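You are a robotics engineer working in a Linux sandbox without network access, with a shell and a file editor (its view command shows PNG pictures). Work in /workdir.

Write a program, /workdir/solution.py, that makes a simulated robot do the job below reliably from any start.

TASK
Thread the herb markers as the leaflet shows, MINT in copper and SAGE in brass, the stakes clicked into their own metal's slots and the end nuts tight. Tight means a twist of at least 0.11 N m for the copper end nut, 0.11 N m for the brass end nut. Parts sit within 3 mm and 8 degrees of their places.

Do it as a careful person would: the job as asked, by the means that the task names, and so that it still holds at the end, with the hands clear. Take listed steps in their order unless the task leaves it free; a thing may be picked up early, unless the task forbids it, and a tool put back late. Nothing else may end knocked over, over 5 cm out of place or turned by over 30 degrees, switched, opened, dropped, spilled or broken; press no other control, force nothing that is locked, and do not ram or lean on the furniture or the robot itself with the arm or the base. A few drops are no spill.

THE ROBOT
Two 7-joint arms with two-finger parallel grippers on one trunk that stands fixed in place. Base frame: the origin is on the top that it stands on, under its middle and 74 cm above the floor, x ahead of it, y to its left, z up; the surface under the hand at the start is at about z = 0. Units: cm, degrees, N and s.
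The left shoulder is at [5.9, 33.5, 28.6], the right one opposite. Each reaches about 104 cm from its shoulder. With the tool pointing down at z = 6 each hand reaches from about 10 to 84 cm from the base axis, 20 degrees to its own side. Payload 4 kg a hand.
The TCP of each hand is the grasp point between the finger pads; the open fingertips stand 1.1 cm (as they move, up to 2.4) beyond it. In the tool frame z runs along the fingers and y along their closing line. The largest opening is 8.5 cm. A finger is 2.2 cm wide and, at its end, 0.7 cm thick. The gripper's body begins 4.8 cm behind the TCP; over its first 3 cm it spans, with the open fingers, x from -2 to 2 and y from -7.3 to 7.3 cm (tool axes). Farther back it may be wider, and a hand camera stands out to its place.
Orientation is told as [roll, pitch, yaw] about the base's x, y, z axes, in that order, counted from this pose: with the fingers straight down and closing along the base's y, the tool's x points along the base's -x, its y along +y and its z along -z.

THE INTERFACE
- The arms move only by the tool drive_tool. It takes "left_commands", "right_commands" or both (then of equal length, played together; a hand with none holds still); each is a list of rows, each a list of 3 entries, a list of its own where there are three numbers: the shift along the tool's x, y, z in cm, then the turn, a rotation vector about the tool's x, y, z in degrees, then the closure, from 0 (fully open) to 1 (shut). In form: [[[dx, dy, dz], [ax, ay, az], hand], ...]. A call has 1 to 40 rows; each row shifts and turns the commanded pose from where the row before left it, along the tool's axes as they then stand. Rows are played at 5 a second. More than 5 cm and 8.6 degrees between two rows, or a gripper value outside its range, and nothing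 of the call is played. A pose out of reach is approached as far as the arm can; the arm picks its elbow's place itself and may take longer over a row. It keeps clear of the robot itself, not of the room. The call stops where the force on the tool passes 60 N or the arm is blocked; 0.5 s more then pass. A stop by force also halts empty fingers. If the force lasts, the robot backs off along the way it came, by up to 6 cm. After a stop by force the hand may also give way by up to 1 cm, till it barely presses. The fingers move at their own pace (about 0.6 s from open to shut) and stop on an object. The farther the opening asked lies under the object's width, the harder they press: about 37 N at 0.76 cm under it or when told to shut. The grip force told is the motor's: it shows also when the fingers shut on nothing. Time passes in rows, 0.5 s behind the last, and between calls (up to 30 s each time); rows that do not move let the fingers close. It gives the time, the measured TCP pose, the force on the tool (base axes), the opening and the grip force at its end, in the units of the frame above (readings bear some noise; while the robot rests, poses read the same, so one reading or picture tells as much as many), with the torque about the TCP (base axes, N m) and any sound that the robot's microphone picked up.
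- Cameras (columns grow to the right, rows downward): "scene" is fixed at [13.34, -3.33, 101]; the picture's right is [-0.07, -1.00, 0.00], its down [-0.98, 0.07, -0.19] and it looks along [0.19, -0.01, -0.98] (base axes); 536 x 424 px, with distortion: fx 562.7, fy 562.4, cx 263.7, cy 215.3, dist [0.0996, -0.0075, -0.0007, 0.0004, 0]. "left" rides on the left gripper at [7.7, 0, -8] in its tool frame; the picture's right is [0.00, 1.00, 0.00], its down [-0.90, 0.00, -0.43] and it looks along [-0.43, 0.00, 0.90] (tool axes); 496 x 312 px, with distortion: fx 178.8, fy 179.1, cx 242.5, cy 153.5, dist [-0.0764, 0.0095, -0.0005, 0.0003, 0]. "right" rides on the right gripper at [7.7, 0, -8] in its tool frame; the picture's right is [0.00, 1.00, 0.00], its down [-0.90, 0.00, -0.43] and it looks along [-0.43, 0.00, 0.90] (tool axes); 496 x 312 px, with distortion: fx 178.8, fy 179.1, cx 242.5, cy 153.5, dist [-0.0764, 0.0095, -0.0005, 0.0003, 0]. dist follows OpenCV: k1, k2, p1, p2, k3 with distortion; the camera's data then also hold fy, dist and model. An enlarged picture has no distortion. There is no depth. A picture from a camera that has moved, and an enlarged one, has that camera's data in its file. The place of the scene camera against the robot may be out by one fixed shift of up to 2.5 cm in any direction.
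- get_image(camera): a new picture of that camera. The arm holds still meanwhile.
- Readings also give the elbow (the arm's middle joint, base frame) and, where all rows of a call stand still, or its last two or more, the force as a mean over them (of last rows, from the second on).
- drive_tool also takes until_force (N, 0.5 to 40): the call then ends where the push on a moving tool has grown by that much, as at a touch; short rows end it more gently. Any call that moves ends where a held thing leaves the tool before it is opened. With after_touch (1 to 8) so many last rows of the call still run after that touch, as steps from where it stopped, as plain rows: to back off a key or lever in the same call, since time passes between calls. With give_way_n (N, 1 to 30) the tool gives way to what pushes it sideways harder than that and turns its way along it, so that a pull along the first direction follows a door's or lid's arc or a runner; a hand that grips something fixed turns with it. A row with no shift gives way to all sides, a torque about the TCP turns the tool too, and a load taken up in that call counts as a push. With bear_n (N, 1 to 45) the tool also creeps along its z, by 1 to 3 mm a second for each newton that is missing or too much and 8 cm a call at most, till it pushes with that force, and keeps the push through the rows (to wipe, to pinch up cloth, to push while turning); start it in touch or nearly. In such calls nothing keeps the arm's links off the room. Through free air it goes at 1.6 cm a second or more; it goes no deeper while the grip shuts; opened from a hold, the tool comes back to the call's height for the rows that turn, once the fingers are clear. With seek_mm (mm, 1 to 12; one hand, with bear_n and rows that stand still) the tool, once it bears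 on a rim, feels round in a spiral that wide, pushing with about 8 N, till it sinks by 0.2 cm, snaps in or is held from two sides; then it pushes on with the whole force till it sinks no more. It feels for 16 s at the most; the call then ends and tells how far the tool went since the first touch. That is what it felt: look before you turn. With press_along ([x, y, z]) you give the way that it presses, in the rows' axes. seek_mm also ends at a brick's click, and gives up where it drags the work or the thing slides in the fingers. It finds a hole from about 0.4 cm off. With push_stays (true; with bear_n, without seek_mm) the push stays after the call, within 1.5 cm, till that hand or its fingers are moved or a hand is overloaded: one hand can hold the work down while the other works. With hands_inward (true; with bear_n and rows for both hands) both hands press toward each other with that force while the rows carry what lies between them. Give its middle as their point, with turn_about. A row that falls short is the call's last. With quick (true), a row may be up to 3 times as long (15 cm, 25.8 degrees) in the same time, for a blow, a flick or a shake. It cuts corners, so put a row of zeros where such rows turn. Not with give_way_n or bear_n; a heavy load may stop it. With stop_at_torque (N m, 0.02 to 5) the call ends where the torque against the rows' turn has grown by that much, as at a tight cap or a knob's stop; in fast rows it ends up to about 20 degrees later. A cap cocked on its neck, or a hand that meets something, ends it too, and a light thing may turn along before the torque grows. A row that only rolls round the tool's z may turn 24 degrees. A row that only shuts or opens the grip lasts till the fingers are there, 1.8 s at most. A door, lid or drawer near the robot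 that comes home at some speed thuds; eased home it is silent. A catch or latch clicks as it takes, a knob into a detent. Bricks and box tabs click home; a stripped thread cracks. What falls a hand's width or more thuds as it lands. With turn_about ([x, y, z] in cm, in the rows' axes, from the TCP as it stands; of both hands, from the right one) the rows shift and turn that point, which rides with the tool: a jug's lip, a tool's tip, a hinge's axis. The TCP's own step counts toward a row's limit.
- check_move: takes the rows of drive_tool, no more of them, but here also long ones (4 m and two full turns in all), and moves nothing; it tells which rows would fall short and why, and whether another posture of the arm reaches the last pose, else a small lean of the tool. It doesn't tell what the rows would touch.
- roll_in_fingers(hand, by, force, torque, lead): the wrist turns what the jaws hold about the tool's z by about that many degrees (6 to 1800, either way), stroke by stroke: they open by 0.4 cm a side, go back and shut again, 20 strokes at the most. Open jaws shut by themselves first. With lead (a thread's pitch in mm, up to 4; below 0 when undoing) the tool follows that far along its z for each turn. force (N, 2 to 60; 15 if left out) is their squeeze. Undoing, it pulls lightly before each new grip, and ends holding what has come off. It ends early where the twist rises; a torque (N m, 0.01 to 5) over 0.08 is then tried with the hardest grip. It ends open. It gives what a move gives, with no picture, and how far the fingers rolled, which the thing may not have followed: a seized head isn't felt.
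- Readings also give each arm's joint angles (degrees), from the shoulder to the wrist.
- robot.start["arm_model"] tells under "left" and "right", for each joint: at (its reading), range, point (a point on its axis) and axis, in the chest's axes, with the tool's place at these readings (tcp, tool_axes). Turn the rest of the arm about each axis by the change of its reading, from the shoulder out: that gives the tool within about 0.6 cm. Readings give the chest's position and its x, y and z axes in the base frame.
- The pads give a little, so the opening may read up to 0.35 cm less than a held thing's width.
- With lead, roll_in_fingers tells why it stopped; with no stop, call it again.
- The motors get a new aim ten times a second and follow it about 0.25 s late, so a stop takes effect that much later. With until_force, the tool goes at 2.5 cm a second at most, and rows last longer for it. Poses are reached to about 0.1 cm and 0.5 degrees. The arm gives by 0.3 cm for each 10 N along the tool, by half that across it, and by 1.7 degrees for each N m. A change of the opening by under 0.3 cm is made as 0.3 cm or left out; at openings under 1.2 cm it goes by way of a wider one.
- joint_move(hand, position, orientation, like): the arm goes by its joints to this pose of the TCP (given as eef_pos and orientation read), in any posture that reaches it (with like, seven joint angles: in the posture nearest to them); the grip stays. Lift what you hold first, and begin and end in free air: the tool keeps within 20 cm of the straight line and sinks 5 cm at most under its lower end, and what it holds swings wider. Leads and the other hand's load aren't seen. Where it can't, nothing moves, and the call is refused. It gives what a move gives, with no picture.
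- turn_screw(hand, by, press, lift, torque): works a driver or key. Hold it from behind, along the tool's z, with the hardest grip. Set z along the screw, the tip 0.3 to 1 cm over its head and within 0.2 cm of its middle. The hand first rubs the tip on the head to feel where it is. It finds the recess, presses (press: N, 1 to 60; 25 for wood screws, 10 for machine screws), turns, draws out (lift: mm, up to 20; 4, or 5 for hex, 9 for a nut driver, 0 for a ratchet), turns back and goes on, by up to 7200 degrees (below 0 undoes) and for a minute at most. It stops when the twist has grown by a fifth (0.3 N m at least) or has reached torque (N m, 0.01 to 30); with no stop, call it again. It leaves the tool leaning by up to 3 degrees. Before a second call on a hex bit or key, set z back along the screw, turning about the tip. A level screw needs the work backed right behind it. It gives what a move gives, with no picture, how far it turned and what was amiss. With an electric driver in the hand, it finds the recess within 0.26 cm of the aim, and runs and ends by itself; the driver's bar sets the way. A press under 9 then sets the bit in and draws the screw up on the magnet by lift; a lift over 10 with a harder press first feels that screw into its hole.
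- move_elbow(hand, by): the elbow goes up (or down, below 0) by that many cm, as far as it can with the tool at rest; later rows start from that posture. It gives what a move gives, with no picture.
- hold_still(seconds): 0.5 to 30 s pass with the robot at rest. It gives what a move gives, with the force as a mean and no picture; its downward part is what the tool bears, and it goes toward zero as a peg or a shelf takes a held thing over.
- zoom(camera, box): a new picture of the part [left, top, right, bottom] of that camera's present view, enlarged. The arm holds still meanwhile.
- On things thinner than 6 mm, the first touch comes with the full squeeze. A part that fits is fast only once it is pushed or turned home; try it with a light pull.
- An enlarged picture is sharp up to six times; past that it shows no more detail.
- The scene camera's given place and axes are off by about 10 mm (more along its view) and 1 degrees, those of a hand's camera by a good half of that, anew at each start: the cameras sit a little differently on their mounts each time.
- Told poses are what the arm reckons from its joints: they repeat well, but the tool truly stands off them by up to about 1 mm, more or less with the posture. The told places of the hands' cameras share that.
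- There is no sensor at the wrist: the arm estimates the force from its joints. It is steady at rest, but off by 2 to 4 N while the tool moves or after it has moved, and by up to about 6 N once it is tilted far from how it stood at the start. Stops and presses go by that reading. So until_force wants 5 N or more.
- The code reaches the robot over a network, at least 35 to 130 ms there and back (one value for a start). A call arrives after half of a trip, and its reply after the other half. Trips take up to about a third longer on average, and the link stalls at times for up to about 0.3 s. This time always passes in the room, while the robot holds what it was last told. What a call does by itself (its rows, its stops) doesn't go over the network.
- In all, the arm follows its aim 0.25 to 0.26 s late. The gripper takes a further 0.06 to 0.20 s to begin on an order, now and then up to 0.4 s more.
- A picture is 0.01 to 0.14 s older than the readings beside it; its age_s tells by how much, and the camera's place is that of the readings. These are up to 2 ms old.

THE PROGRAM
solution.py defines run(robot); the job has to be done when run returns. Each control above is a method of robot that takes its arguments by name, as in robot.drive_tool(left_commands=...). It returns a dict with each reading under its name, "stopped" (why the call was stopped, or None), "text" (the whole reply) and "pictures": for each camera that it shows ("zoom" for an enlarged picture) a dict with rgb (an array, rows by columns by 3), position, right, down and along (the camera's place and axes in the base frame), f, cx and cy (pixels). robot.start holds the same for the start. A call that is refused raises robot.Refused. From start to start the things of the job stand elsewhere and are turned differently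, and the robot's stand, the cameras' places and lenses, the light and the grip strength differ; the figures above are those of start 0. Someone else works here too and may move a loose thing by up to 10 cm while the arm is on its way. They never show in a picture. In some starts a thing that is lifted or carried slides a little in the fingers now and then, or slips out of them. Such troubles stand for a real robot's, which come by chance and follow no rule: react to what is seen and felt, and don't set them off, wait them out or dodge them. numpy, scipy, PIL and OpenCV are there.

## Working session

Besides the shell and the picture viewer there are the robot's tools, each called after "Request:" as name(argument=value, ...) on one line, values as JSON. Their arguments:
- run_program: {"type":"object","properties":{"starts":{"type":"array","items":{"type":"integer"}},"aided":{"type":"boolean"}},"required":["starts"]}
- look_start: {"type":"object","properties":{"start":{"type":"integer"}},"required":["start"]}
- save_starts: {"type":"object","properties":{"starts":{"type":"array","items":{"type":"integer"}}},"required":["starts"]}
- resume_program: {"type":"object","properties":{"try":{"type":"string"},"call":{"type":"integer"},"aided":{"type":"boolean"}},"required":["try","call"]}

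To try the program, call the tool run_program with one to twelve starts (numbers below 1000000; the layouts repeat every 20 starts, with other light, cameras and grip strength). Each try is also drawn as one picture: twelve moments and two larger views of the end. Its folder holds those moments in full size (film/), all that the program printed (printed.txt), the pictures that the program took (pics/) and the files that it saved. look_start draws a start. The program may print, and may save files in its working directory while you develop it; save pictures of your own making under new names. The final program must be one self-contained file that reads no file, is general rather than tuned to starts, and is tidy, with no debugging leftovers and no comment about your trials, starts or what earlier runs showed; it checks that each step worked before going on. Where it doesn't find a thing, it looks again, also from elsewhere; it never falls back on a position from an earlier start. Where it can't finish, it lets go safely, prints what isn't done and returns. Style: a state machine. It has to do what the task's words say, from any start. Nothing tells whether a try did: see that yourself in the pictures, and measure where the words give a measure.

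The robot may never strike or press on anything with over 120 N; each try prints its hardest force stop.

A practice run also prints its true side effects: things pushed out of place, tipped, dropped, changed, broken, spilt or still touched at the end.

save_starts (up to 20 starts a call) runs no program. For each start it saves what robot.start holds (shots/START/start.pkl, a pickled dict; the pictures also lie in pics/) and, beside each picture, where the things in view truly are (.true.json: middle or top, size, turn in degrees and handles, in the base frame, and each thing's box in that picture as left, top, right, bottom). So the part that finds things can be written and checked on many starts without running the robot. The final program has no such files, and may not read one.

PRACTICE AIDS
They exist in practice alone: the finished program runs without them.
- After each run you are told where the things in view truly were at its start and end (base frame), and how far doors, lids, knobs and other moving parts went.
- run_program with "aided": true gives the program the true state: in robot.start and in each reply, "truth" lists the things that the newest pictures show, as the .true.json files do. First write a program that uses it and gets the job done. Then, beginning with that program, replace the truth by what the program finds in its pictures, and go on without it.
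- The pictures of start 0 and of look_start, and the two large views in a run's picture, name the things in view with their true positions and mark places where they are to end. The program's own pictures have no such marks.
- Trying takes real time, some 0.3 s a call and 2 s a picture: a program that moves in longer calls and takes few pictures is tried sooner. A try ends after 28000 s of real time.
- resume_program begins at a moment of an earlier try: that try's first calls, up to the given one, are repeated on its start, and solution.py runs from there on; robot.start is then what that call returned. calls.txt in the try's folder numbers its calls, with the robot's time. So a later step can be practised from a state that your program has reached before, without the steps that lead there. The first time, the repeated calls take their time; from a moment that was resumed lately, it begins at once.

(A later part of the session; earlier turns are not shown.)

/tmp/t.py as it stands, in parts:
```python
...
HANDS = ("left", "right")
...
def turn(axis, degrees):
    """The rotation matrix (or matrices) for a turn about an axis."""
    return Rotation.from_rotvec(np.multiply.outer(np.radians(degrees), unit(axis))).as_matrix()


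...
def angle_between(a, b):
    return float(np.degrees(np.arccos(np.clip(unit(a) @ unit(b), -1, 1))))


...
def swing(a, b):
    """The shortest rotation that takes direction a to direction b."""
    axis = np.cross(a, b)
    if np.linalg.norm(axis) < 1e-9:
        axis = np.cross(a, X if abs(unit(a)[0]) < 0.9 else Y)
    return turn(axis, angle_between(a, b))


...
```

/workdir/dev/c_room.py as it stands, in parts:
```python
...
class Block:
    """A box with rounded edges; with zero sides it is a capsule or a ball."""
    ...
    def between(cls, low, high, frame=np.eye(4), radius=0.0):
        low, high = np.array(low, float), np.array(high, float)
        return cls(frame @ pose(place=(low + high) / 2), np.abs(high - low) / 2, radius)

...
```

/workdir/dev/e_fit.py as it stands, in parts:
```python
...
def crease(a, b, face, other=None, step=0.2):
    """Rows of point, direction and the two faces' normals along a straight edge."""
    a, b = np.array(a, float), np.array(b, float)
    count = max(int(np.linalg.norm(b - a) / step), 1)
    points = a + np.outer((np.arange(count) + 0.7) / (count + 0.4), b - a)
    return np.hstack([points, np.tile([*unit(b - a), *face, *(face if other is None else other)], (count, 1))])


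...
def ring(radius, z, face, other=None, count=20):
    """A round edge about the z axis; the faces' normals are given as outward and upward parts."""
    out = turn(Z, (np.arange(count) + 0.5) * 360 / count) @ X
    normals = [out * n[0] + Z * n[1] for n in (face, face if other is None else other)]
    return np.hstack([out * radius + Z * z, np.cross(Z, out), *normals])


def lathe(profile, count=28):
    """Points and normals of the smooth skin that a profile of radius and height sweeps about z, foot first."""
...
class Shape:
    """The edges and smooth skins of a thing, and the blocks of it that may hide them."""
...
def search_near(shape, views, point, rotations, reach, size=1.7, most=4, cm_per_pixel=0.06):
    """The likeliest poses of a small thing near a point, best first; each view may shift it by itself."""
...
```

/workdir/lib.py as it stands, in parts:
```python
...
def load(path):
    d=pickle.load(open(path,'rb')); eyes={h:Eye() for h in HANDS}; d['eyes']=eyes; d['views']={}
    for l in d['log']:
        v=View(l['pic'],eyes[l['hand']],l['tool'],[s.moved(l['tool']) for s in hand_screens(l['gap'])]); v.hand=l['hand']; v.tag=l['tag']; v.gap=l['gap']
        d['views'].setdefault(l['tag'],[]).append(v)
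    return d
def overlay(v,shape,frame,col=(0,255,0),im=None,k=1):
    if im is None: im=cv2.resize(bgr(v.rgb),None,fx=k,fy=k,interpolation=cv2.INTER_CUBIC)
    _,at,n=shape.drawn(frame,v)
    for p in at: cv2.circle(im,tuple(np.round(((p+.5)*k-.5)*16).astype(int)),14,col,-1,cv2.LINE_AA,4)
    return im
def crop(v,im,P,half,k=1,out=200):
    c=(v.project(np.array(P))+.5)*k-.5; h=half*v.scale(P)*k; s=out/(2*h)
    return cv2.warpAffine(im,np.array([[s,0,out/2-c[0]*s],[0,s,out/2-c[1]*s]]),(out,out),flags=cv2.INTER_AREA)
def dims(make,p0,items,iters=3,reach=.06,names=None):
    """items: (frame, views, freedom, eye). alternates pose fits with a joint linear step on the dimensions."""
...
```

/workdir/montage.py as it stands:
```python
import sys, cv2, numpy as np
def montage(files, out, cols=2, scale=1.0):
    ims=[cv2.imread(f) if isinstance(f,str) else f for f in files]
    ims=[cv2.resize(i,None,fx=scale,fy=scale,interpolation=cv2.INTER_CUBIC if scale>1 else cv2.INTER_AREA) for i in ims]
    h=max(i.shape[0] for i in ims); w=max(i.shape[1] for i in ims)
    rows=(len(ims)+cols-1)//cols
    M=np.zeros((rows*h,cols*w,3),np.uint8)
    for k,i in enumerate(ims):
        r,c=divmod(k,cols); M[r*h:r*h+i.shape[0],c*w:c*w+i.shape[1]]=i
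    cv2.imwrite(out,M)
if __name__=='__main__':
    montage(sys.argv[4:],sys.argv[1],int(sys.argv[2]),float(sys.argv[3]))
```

View /workdir/v/m.png

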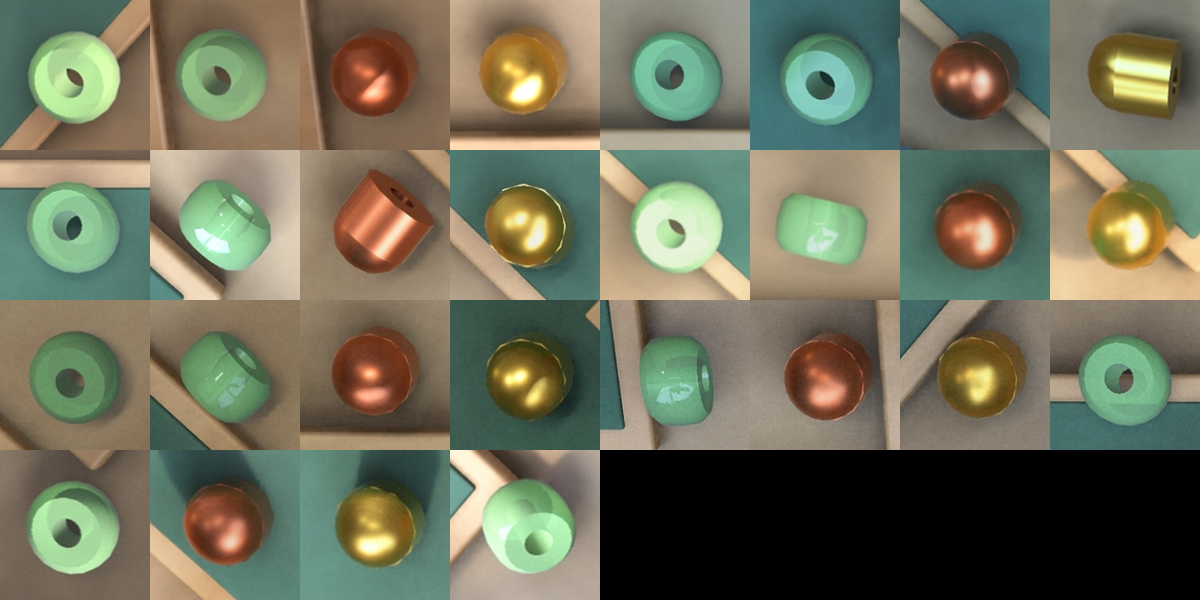

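```bash
cd /workdir
cat >> lib.py <<'E'
def loadall(ss=(0,1,3,4,5,6,7,8,9)):
    E=pickle.load(open('/workdir/data/eyes.pkl','rb')); D={}
    for s in ss:
        D[s]=load(f'/workdir/data/{s}.pkl')
        for h in HANDS: D[s]['eyes'][h].error=E[s][h]
    return D
E
cat > t2.py <<'E'
from lib import *
import time,sys
D=loadall()
def cube(p):
    E=[]
    for a,b in itertools.combinations(np.vstack([np.eye(3),-np.eye(3)]),2):
        if a@b==0: t=np.cross(a,b)*.8; E.append(crease((a+b)*p[0]-t,(a+b)*p[0]+t,a,b,.22))
    return Shape(E+[ring(p[1],s*p[2],(0,s),count=12) for s in (1,-1)])
def glass(p):
    z=np.linspace(-1,1,7); prof=np.c_[p[0]-(p[0]-p[1])*z**2,z*p[2]]
    return Shape([r for s in (1,-1) for r in (ring(p[1],s*p[2],(0,s),(.8,.6*s),24),ring(p[3],s*p[2],(0,s),count=14))],[lathe(prof)])
def nut(p):
    a=np.radians(np.linspace(3,88,8)); dome=np.c_[p[3]*np.cos(a),p[4]+(p[1]-p[4])*np.sin(a)]
    return Shape([ring(p[0],-p[1],(0,-1),(1,0),24),ring(p[0],p[2],(0,1),(0,1),16)],[lathe([(p[0],z) for z in np.linspace(-p[1],p[2],7)]),lathe(dome)],[Block.between((-.55,-.55,-.8),(.55,.55,.55))])
def axes(n,rng=180):
    return [swing(Z,Z)]+[swing(Z,turn(Z,y)@turn(Y,t)@Z) for t in n for y in np.arange(0,360,360/max(6,round(24*np.sin(np.radians(t)))))]
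def cuberots():
    R=[turn(Z,y) for y in np.arange(0,90,7.5)]+[turn(Z,y)@turn(Y,90) for y in np.arange(0,180,7.5)]
    R+=[turn(turn(Z,a)@X,27)@turn(Z,y) for a in np.arange(0,360,22.5) for y in np.arange(0,90,15)]
    return R
for name,make,p,R in (('letter',cube,[.89,.34,.9],cuberots()),('glass',glass,[.9,.63,.6,.32],axes((15,30,45,90))),('nut',nut,[.84,.9,.2,.8,.15],axes((15,30,90)))):
    S=make(p); items=[]; t0=time.time(); ims=[]; info=[]
    for s,d in D.items():
        for k,vs in d['views'].items():
            if name not in k: continue
            t=d['truth'][k]; c=np.array(t['centre'])
            fs=[fit(S,F,vs,(.3,.3,.3,15,15,15)) for F in search_near(S,vs,c+np.array([.3,-.3,.2]),R,1.0)]
            F,a=max(fs,key=lambda f:f[1]); items.append([F,vs,(.3,.3,.3,10,10,10),None]); info.append((s,k,t))
    print(name,len(items),(time.time()-t0)/len(items))
    p=dims(make,p,items[::2 if name=='letter' else 1],4,.06); S=make(p); errs=[]
    for (F,vs,_,_),(s,k,t) in zip(items,info):
        F,a=fit(S,F,vs,(.3,.3,.3,10,10,10)); tilt=angle_between(F[:3,2],Z); e=F[:3,3]-t['centre']; errs.append([*e,tilt-t['tilt'],a])
        if np.abs(e).max()>.2 or abs(tilt-t['tilt'])>4 or a<.6: print('  ',s,k,e,round(tilt),t['tilt'],round(a,2))
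        if name!='letter' and s in (4,5,7): ims.append(crop(vs[0],overlay(vs[0],S,F,k=3),F[:3,3],1.3,3,220))
    print(np.mean(errs,0),np.std(errs,0))
    if ims: cv2.imwrite(f'v/{name}.png',np.hstack(ims[:6]))
montage(['v/glass.png','v/nut.png'],'v/m.png',1)
E
python3 t2.py
```

```text
letter 78 0.10716520517300336
[0.89  0.331 0.898] agree 0.68 0.53
[0.89  0.324 0.898] agree 0.69 0.53
[0.89  0.32  0.897] agree 0.69 0.53
[0.89  0.317 0.896] agree 0.69 0.53
   0 teal letter bead [-0.02 -0.1  -0.12] 90 0 0.79
   0 pink letter bead [-0.05 -0.12 -0.11] 89 0 0.65
   0 blue letter bead [-0.07 -0.08 -0.12] 90 0 0.8
   0 green letter bead [-0.04 -0.11 -0.07] 90 0 0.73
   0 orange letter bead [-0.04 -0.11 -0.15] 90 0 0.79
   0 purple letter bead [-0.05 -0.07 -0.09] 90 0 0.68
   0 white letter bead [-0.04 -0.12 -0.09] 89 0 0.71
   1 teal letter bead [ 0.1  -0.06  0.03] 8 0 0.56
   1 yellow letter bead [ 0.12 -0.13  0.05] 90 0 0.72
   1 blue letter bead [ 0.12  0.08 -0.51] 90 0 0.62
   1 green letter bead [ 0.05 -0.13 -0.34] 92 0 0.65
   1 orange letter bead [ 0.15 -0.13 -0.23] 90 0 0.63
   1 purple letter bead [ 0.08 -0.02 -0.08] 23 29 0.53
   1 white letter bead [ 0.12 -0.08  0.  ] 90 0 0.71
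   3 teal letter bead [-0.05 -0.06 -0.15] 86 0 0.64
   3 yellow letter bead [-0.11 -0.12  0.18] 7 0 0.62
   3 red letter bead [-0.04 -0.07 -0.1 ] 93 0 0.65
   3 purple letter bead [-0.08 -0.13 -0.27] 1 0 0.66
   3 white letter bead [ 0.   -0.08  0.11] 89 0 0.74
   4 teal letter bead [-0.05  0.01 -0.01] 88 0 0.7
   4 pink letter bead [ 0.   -0.03 -0.11] 90 0 0.82
   4 yellow letter bead [-0.07 -0.06 -0.08] 91 0 0.72
   4 red letter bead [-0.06 -0.07 -0.05] 90 0 0.82
   4 blue letter bead [-0.   -0.03 -0.11] 90 0 0.81
   4 green letter bead [-0.07 -0.14 -0.06] 89 0 0.73
   5 teal letter bead [ 0.01  0.11 -0.16] 91 0 0.76
   5 pink letter bead [-0.04  0.12 -0.23] 92 0 0.7
   5 yellow letter bead [ 0.03  0.08 -0.16] 90 0 0.76
   5 red letter bead [ 0.    0.14 -0.05] 86 90 0.64
   5 blue letter bead [ 0.09  0.05 -0.21] 90 0 0.73
   5 green letter bead [ 0.04  0.11 -0.28] 88 0 0.66
   5 orange letter bead [ 0.04  0.06 -0.23] 89 0 0.72
   5 purple letter bead [ 0.07  0.05 -0.16] 90 0 0.85
   6 teal letter bead [ 0.09 -0.   -0.27] 89 0 0.67
   6 pink letter bead [ 0.01  0.08 -0.08] 1 0 0.56
   6 yellow letter bead [0.21 0.03 0.13] 91 90 0.61
   6 red letter bead [0.12 0.02 0.01] 87 90 0.51
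   6 blue letter bead [ 0.03  0.01 -0.27] 91 0 0.64
   6 green letter bead [ 0.15  0.07 -0.11] 1 0 0.59
   6 orange letter bead [ 0.05  0.07 -0.31] 89 0 0.54
   6 purple letter bead [0.11 0.02 0.06] 91 0 0.62
   6 white letter bead [0.11 0.09 0.14] 91 0 0.71
   7 pink letter bead [ 0.09  0.14 -0.32] 90 90 0.69
   7 green letter bead [ 0.05  0.1  -0.11] 90 0 0.74
   7 purple letter bead [ 0.01  0.1  -0.07] 89 0 0.77
   7 white letter bead [ 0.    0.11 -0.05] 90 0 0.9
   8 teal letter bead [0.19 0.02 0.23] 90 0 0.65
   8 red letter bead [ 0.02  0.18 -0.19] 92 0 0.6
   8 orange letter bead [ 0.14  0.17 -0.1 ] 86 0 0.55
   8 purple letter bead [0.04 0.04 0.06] 87 0 0.68
   8 white letter bead [ 0.03  0.08 -0.02] 90 0 0.66
   9 teal letter bead [-0.16  0.07 -0.23] 29 31 0.61
   9 pink letter bead [-0.13  0.07 -0.19] 4 0 0.62
   9 yellow letter bead [-0.07  0.01 -0.15] 91 0 0.71
   9 blue letter bead [-0.08  0.03 -0.12] 89 0 0.76
   9 green letter bead [-0.08  0.02 -0.18] 90 0 0.76
   9 purple letter bead [-0.12  0.04  0.  ] 91 0 0.77
   9 white letter bead [-0.02  0.03  0.  ] 90 0 0.76
[ 0.02  0.01 -0.1  53.09  0.7 ] [ 0.08  0.09  0.12 43.97  0.09]
glass 18 0.08980834484100342
[0.901 0.638 0.603 0.315] agree 0.47 0.38
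[0.901 0.646 0.605 0.31 ] agree 0.48 0.4
[0.901 0.655 0.606 0.305] agree 0.49 0.41
[0.902 0.664 0.606 0.302] agree 0.51 0.42
   0 glass48_-35 [ 0.06 -0.07  0.12] 7 0 0.47
   0 glass38_-19 [ 0.12 -0.08 -0.25] 7 0 0.42
   1 glass21_-33 [-0.02 -0.02  0.02] 5 0 0.45
   1 glass21_-19 [-0.02 -0.1   0.02] 7 0 0.52
   3 glass42_-36 [0.04 0.1  0.28] 20 0 0.47
   3 glass26_-36 [ 0.01  0.02 -0.08] 1 0 0.46
   4 glass16_-24 [ 0.05  0.   -0.17] 4 0 0.5
   4 glass24_-34 [ 0.13  0.03 -0.09] 8 0 0.52
   5 glass18_-28 [ 0.09 -0.05 -0.14] 5 0 0.46
   5 glass16_-16 [ 0.06  0.06 -0.2 ] 92 90 0.66
   6 glass35_-39 [0.06 0.11 0.15] 6 0 0.49
   7 glass44_-14 [ 0.02 -0.02  0.27] 6 0 0.48
   8 glass17_-22 [0.15 0.06 0.03] 12 0 0.51
   9 glass39_-41 [-0.02 -0.01  0.3 ] 6 0 0.5
   9 glass17_-19 [-0.01  0.12 -0.  ] 33 37 0.51
[0.05 0.   0.02 5.11 0.53] [0.06 0.07 0.16 5.15 0.08]
nut 18 0.08292910787794325
[0.837 0.903 0.208 0.807 0.164] agree 0.7 0.61
[0.834 0.904 0.213 0.812 0.17 ] agree 0.71 0.58
[0.833 0.904 0.217 0.815 0.175] agree 0.72 0.58
[0.832 0.904 0.219 0.817 0.177] agree 0.72 0.57
   1 copper end nut [-0.07 -0.09 -0.21] 2 0 0.62
   4 copper end nut [-0.01 -0.19 -0.09] 20 0 0.72
   5 brass end nut [ 0.03 -0.02 -0.11] 4 0 0.82
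   6 copper end nut [ 0.06 -0.01  0.05] 7 0 0.6
[ 0.02 -0.04 -0.02  2.94  0.72] [0.06 0.06 0.09 4.43 0.07]
```

View /workdir/v/m.png

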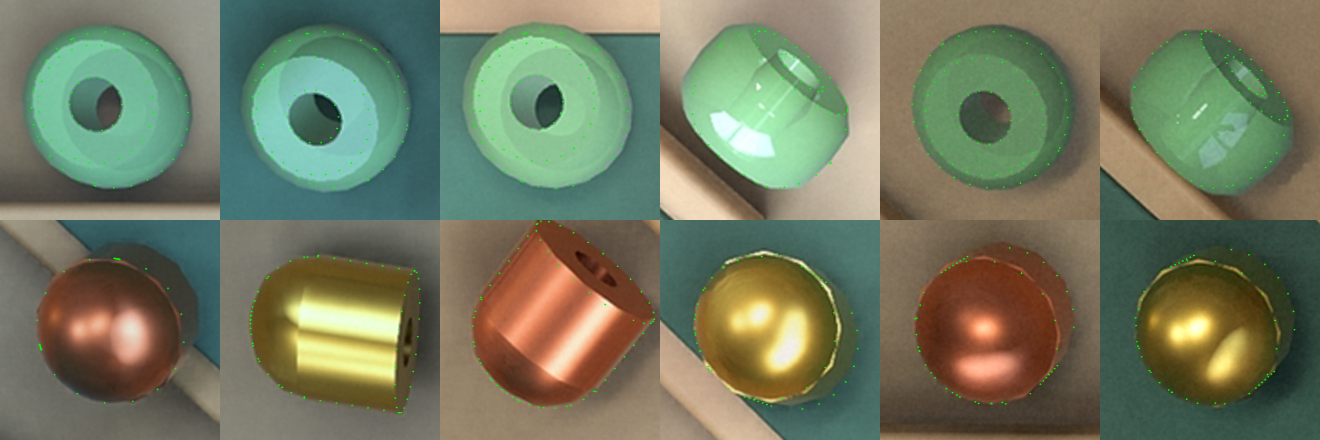

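```bash
cd /workdir; ls -la . dev runs | head -80
```

```text
.:
total 84
drwxr-xr-x  9 agent agent  4096 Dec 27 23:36 .
drwxr-xr-x 22 root  root   4096 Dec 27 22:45 ..
drwxr-xr-x  2 agent agent  4096 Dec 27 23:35 data
drwxr-xr-x  2 agent agent  4096 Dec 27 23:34 dev
-rw-r--r--  1 agent agent  4013 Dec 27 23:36 lib.py
-rw-r--r--  1 agent agent   628 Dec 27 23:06 montage.py
drwxr-xr-x  2 agent agent  4096 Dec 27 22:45 pics
drwxr-xr-x 16 agent agent  4096 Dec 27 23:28 runs
drwxr-xr-x 12 agent agent  4096 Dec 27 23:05 shots
-rw-r--r--  1 agent agent 25756 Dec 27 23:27 solution.py
drwxr-xr-x  3 agent agent  4096 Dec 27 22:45 start0
-rw-r--r--  1 agent agent  2237 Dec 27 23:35 t1.py
-rw-r--r--  1 agent agent  2498 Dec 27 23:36 t2.py
drwxr-xr-x  2 agent agent  4096 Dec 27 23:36 v

dev:
total 68
drwxr-xr-x 2 agent agent  4096 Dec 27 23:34 .
drwxr-xr-x 9 agent agent  4096 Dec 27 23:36 ..
-rw-r--r-- 1 agent agent  2230 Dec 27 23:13 a_geom.py
-rw-r--r-- 1 agent agent  3292 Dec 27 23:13 b_arm.py
-rw-r--r-- 1 agent agent  4282 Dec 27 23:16 c_room.py
-rw-r--r-- 1 agent agent  4603 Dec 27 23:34 d_view.py
-rw-r--r-- 1 agent agent 10338 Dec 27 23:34 e_fit.py
-rw-r--r-- 1 agent agent 10600 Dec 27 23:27 f_rig.py
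-rw-r--r-- 1 agent agent  1967 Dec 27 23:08 x0.py
-rw-r--r-- 1 agent agent  2807 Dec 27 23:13 x1.py
-rw-r--r-- 1 agent agent  2712 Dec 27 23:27 x2.py

runs:
total 64
drwxr-xr-x 16 agent agent 4096 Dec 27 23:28 .
drwxr-xr-x  9 agent agent 4096 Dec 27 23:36 ..
drwxr-xr-x  4 agent agent 4096 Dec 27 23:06 002_start0
drwxr-xr-x  4 agent agent 4096 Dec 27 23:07 003_start3
drwxr-xr-x  4 agent agent 4096 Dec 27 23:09 004_start3
drwxr-xr-x  4 agent agent 4096 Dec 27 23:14 005_start3
drwxr-xr-x  4 agent agent 4096 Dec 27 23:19 006_start3
drwxr-xr-x  4 agent agent 4096 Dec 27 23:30 007_start0
drwxr-xr-x  4 agent agent 4096 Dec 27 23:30 007_start1
drwxr-xr-x  4 agent agent 4096 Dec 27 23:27 007_start2
drwxr-xr-x  4 agent agent 4096 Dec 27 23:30 007_start4
drwxr-xr-x  4 agent agent 4096 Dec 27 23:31 007_start5
drwxr-xr-x  4 agent agent 4096 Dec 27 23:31 007_start6
drwxr-xr-x  4 agent agent 4096 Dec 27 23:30 007_start7
drwxr-xr-x  4 agent agent 4096 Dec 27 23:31 007_start8
drwxr-xr-x  4 agent agent 4096 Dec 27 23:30 007_start9
```

```bash
cd /workdir; cat dev/a_geom.py dev/b_arm.py dev/c_room.py dev/d_view.py
```

```text
"""Threads the herb markers: MINT on the copper stake, SAGE on the brass one.

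Lengths are in cm, angles in degrees and forces in N. Poses are 4 x 4 matrices.
"""
import itertools

import cv2
import numpy as np
from scipy import ndimage
from scipy.spatial.transform import Rotation

X, Y, Z = np.eye(3)
HANDS = ("left", "right")


# ---------------------------------------------------------------- geometry

def unit(v):
    v = np.asarray(v, float)
    return v / np.maximum(np.linalg.norm(v, axis=-1, keepdims=True), 1e-12)


def turn(axis, degrees):
    """The rotation matrix (or matrices) for a turn about an axis."""
    return Rotation.from_rotvec(np.multiply.outer(np.radians(degrees), unit(axis))).as_matrix()


def pose(rotation=np.eye(3), place=(0.0, 0.0, 0.0)):
    out = np.eye(4)
    out[:3, :3], out[:3, 3] = rotation, place
    return out


def inverse(frame):
    return pose(frame[:3, :3].T, -frame[:3, :3].T @ frame[:3, 3])


def carry(frame, points):
    return np.asarray(points, float) @ frame[:3, :3].T + frame[:3, 3]


def shifted(frame, by):
    return pose(frame[:3, :3], frame[:3, 3] + by)


def nudge(step):
    """The pose for a small step: a shift, then a rotation vector in radians."""
    return pose(Rotation.from_rotvec(step[3:]).as_matrix(), step[:3])


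def angle_between(a, b):
    return float(np.degrees(np.arccos(np.clip(unit(a) @ unit(b), -1, 1))))


def turn_between(a, b):
    return float(np.degrees(Rotation.from_matrix(a[:3, :3].T @ b[:3, :3]).magnitude()))


def heading(v):
    return float(np.degrees(np.arctan2(v[1], v[0])))


def wrap(degrees, period=360.0):
    return (degrees + period / 2) % period - period / 2


def swing(a, b):
    """The shortest rotation that takes direction a to direction b."""
    axis = np.cross(a, b)
    if np.linalg.norm(axis) < 1e-9:
        axis = np.cross(a, X if abs(unit(a)[0]) < 0.9 else Y)
    return turn(axis, angle_between(a, b))


def grid(*axes):
    return np.stack(np.meshgrid(*axes, indexing="ij"), -1).reshape(-1, len(axes))


DOWN = np.diag([-1.0, 1.0, -1.0])


def downward(yaw, lean=0.0):
    """A tool orientation with the fingers down; a lean above 0 raises the camera's side."""
    return turn(Z, yaw) @ DOWN @ turn(Y, lean)


# ---------------------------------------------------------------- the arms' kinematics

class Arm:
    """An arm as a chain of turns about z, y, z, y, z, y, z from its stretched-up posture."""

    def __init__(self, model, chest):
        points, axes = carry(chest, model["point"]), unit(model["axis"]) @ chest[:3, :3].T
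        points = np.vstack([points, carry(chest, model["tcp"])])
        for i, reading in enumerate(model["at"]):
            undo = turn(axes[i], -reading)
            points[i + 1:] = (points[i + 1:] - points[i]) @ undo.T + points[i]
            axes[i + 1:] = axes[i + 1:] @ undo.T
        self.signs = np.sign(axes.sum(axis=1))
        self.limits = np.array(model["range"], float)
        self.shoulder = np.array([points[0, 0], points[0, 1], points[1, 2]])
        self.links = np.diff(points[[1, 3, 5, 7], 2])
        self.offsets = np.diff(points[[0, 2, 4], 1])
        self.side = np.sign(self.shoulder[1])

    def forward(self, joints):
        """Elbows, wrists and tool poses for rows of joint angles."""
        a = np.atleast_2d(joints) * self.signs
        base = turn(Z, a[:, 0])
        upper = base @ turn(Y, a[:, 1]) @ turn(Z, a[:, 2])
        lower = upper @ turn(Y, a[:, 3])
        hand = lower @ turn(Z, a[:, 4]) @ turn(Y, a[:, 5]) @ turn(Z, a[:, 6] + 180)
        elbows = self.shoulder + self.offsets[0] * base[:, :, 1] + self.links[0] * upper[:, :, 2]
        wrists = elbows + self.offsets[1] * upper[:, :, 1] + self.links[1] * lower[:, :, 2]
        tools = np.tile(np.eye(4), (len(a), 1, 1))
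        tools[:, :3, :3], tools[:, :3, 3] = hand, wrists + self.links[2] * hand[:, :, 2]
        return elbows, wrists, tools

    def postures(self, tool, swivels):
        """Joint angles for a tool pose, one row for each outward swivel of the elbow."""
        first, second, last = self.links
        swivels = -self.side * np.radians(swivels)[:, None]
        wrist = reach = np.tile(tool[:3, 3] - last * tool[:3, 2] - self.shoulder, (len(swivels), 1))
        for _ in range(2):
            far, line = np.linalg.norm(reach, axis=1, keepdims=True), unit(reach)
            along = np.clip((far ** 2 + first ** 2 - second ** 2) / (2 * far * first), -1, 1)
            up = unit(Z - line * line[:, 2:])
            out = np.cos(swivels) * up + np.sin(swivels) * np.cross(line, up)
            upper_z, hinge = along * line + np.sqrt(1 - along ** 2) * out, np.cross(out, line)
            reach = wrist - self.offsets[0] * unit(np.cross(Z, upper_z)) - self.offsets[1] * hinge
        bend = np.degrees(np.arccos(np.clip((far ** 2 - first ** 2 - second ** 2) / (2 * first * second), -1, 1)))
        upper = np.stack([np.cross(hinge, upper_z), hinge, upper_z], axis=-1)
        hand = (upper @ turn(Y, bend[:, 0])).transpose(0, 2, 1) @ tool[:3, :3] @ turn(Z, 180)
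        return np.hstack([self.zyz(upper), bend, self.zyz(hand)]) * self.signs

    @staticmethod
    def zyz(m):
        return np.degrees(np.stack([np.arctan2(m[:, 1, 2], m[:, 0, 2]), np.arccos(np.clip(m[:, 2, 2], -1, 1)),
                                    np.arctan2(m[:, 2, 1], -m[:, 2, 0])], axis=-1))

    def slack(self, joints):
        """How many degrees each joint has to spare."""
        return np.minimum(joints - self.limits[:, 0], self.limits[:, 1] - joints)


# ---------------------------------------------------------------- room to move in

class Block:
    """A box with rounded edges; with zero sides it is a capsule or a ball."""

    def __init__(self, frame, half, radius=0.0):
        self.frame, self.half, self.radius = frame, np.array(half, float), radius

    @classmethod
    def between(cls, low, high, frame=np.eye(4), radius=0.0):
        low, high = np.array(low, float), np.array(high, float)
        return cls(frame @ pose(place=(low + high) / 2), np.abs(high - low) / 2, radius)

    @classmethod
    def capsule(cls, a, b, radius):
        a, b = np.array(a, float), np.array(b, float)
        return cls(pose(swing(Z, b - a), (a + b) / 2), (0, 0, np.linalg.norm(b - a) / 2), radius)

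    def moved(self, frame):
        return Block(frame @ self.frame, self.half, self.radius)

    def distance(self, points):
        over = np.abs((points - self.frame[:3, 3]) @ self.frame[:3, :3]) - self.half
        return np.linalg.norm(np.maximum(over, 0), axis=-1) + np.minimum(over.max(axis=-1), 0) - self.radius

    def hides(self, eye, points):
        """Which of the points lie behind or in this block as seen from the eye."""
        back, half = inverse(self.frame), self.half + self.radius
        start = carry(back, eye)
        rays = carry(back, points) - start
        rays[np.abs(rays) < 1e-9] = 1e-9
        a, b = (-half - start) / rays, (half - start) / rays
        enters, leaves = np.minimum(a, b).max(axis=-1), np.maximum(a, b).min(axis=-1)
        return (enters < leaves) & (enters < 1) & (leaves > 0)


OPEN = 8.5
PAD_HALF, PAD_THICK, PAD_LONG = 1.1, 0.75, 3.75
PALM = -4.8
CAMERA = np.array([7.7, 0.0, -8.0])


def fingertip(gap):
    """How far the fingertips stand beyond the TCP at an opening."""
    return 5.7 * np.sqrt(1 - (gap / 11.4 - 0.105) ** 2) - 3.28


def hand_balls(gap):
    """The hand as rows of x, y, z and radius in the tool frame."""
    tip, inner = fingertip(gap), gap / 2
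    pad = grid(np.linspace(-PAD_HALF, PAD_HALF, 5), (inner, inner + PAD_THICK),
               tip - np.array([0, 0.4, 0.9, 1.5, 2.2, 3.0]), [0.0])
    knuckle, elbow = np.array([0, inner + 1.1, tip - 4.3, 1.1]), np.array([0, 4.6 + 0.15 * gap, -6.5, 1.5])
    link = np.linspace(knuckle, elbow, 4)
    half = np.vstack([pad, link + (0.7, 0, 0, 0), link - (0.7, 0, 0, 0),
                      [(0, 1.2, -6.9, 2.1), (0, 3.4, -7.5, 2.1), (6.0, 2.4, -15.7, 2.8)]])
    body = [(8.4, 0, -9.9, 2.4), (5.5, 0, -11, 2.0), (-3.6, 0, -10.5, 2.2), (0, 0, -11.5, 4.1)]
    wrist = [(0, 0, z, 4.6) for z in (-16, -21, -26)]
    return np.vstack([half, half * (1, -1, 1, 1), body, wrist])


def hand_screens(gap):
    """Blocks that cover what the hand hides from its own camera."""
    tip, inner = fingertip(gap), gap / 2
    blocks = [Block.between((-2.1, -7.5, -10), (2.1, 7.5, PALM + 0.1))]
    for side in (1, -1):
        blocks += [Block.between((-1.17, side * (inner + 0.04), tip + 0.07), (1.17, side * (inner + 0.9), tip - 3.8)),
                   Block.between((-2.0, side * (inner - 0.1), tip - 3.7), (2.0, side * (inner + 4.5), PALM))]
    return blocks


def clearance(balls, blocks):
    """The least distance from rows of balls (the last two axes) to any of the blocks."""
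    gaps = [(block.distance(balls[..., :3]) - balls[..., 3]).min(axis=-1) for block in blocks]
    return np.min(gaps, axis=0) if gaps else np.full(balls.shape[:-2], 99.0)


def place_balls(frames, balls):
    frames = np.asarray(frames).reshape(-1, 4, 4)
    centres = balls[:, :3] @ frames[:, :3, :3].transpose(0, 2, 1) + frames[:, None, :3, 3]
    return np.concatenate([centres, np.broadcast_to(balls[:, 3:], centres.shape[:2] + (1,))], axis=-1)


def arm_balls(arm, joints):
    """The outer half of the upper arm, the forearm and the wrist, for rows of joint angles."""
    elbows, wrists, _ = arm.forward(joints)
    upper = np.linspace((arm.shoulder + elbows) / 2, elbows, 4, axis=1)
    centres = np.concatenate([upper, np.linspace(elbows, wrists, 7, axis=1)[:, 1:]], axis=1)
    return np.concatenate([centres, np.full(centres.shape[:2] + (1,), 5.5)], axis=-1)


TABLE = Block.between((-60, -150, -20), (150, 150, 0))
TRUNK = [Block.capsule((-2, 0, 0), (-2, 0, 110), 4.0), Block.between((-10, -4.5, 0), (7, 4.5, 13))]


# ---------------------------------------------------------------- pictures

class Eye:
    """A hand's camera: where it truly sits against the place that the robot tells."""

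    def __init__(self):
        self.error = np.eye(4)


class View:
    """A picture with its camera, and the blocks that hide parts of the room in it."""

    def __init__(self, picture, eye, tool=None, screens=()):
        self.rgb = np.asarray(picture["rgb"], np.float32)
        self.smooth = cv2.GaussianBlur(self.rgb, (0, 0), 0.8)
        self.size = np.array(self.rgb.shape[1::-1])
        self.told = pose(np.column_stack([picture[k] for k in ("right", "down", "along")]), picture["position"])
        self.focal = np.array([picture["f"], picture.get("fy", picture["f"])], float)
        self.centre = np.array([picture["cx"], picture["cy"]], float)
        self.lens = np.array(picture.get("dist", np.zeros(5)), float)
        self.eye, self.tool, self.screens = eye, tool, list(screens)

    @property
    def frame(self):
        return self.told @ self.eye.error

    @property
    def place(self):
        return self.frame[:3, 3]

    def pixels(self, local):
        """Where points given in the camera's own axes fall in the picture."""
        flat = local[..., :2] / np.maximum(local[..., 2:], 1e-3)
        if self.lens.any():
            k1, k2, p1, p2, k3 = self.lens
            x, y = flat[..., 0], flat[..., 1]
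            r2 = x * x + y * y
            flat = flat * (1 + r2 * (k1 + r2 * (k2 + r2 * k3)))[..., None] + np.stack(
                [2 * p1 * x * y + p2 * (r2 + 2 * x * x), p1 * (r2 + 2 * y * y) + 2 * p2 * x * y], axis=-1)
        return flat * self.focal + self.centre

    def project(self, points):
        return self.pixels(carry(inverse(self.frame), points))

    def scale(self, point):
        """Pixels to a cm at a point."""
        return self.focal[0] / max(carry(inverse(self.frame), point)[2], 1.0)

    def shows(self, points, border=2):
        at = self.project(points)
        shown = ((at >= border) & (at <= self.size - 1 - border)).all(axis=-1)
        for screen in self.screens:
            shown &= ~screen.hides(self.place, points)
        return shown

    def colours(self, points, image=None):
        return sample(self.smooth if image is None else image, self.project(points))


def sample(image, at):
    """The image's values at an array of pixel places."""
    rows = np.clip(at, -1e4, 1e4).astype(np.float32).reshape(-1, at.shape[-2], 2)
    values = cv2.remap(image, rows, None, cv2.INTER_LINEAR, borderMode=cv2.BORDER_REPLICATE)
    return values.reshape(at.shape[:-1] + image.shape[2:])


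def from_above(view, low, high, height, cm_per_pixel):
    """The same picture as the camera would have taken it looking straight down on a patch of a level plane."""
    xs, ys = np.arange(high[0], low[0], -cm_per_pixel), np.arange(high[1], low[1], -cm_per_pixel)
    plane = grid(xs, ys, [height]).reshape(len(xs), len(ys), 3)
    blur = 0.45 * cm_per_pixel * view.scale(plane.mean(axis=(0, 1)))
    source = cv2.GaussianBlur(view.rgb, (0, 0), blur) if blur > 0.5 else view.rgb
    x, y, z = view.place
    out = View({"rgb": view.colours(plane, source), "right": -Y, "down": -X, "along": -Z, "position": view.place,
                "f": (z - height) / cm_per_pixel, "cx": (high[1] - y) / cm_per_pixel,
                "cy": (high[0] - x) / cm_per_pixel}, Eye())
    out.seen = view.shows(plane, 0)
    return out


def shrunk(view, point, half, cm_per_pixel):
    """A small square picture round a point, taken as if the camera faced it."""
    count = int(half / cm_per_pixel)
    far = np.linalg.norm(point - view.place)
    axes = swing(view.frame[:3, 2], point - view.place) @ view.frame[:3, :3]
    steps = np.arange(-count, count + 1) * cm_per_pixel
    plane = (point + grid(steps, steps) @ axes[:, 1::-1].T).reshape(len(steps), len(steps), 3)
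    blur = 0.45 * cm_per_pixel * view.scale(point)
    source = cv2.GaussianBlur(view.rgb, (0, 0), blur) if blur > 0.5 else view.rgb
    out = View({"rgb": view.colours(plane, source), "right": axes[:, 0], "down": axes[:, 1], "along": axes[:, 2],
                "position": view.place, "f": far / cm_per_pixel, "cx": count, "cy": count}, Eye())
    out.seen = view.shows(plane, 0)
    return out


def meeting_point(places, rays, guess):
    """The point nearest to all the rays; the guess settles what they leave open."""
    across = [np.eye(3) - np.outer(ray, ray) for ray in unit(rays)] + [1e-3 * np.eye(3)]
    return np.linalg.solve(sum(across), sum(a @ p for a, p in zip(across, [*places, guess])))
```

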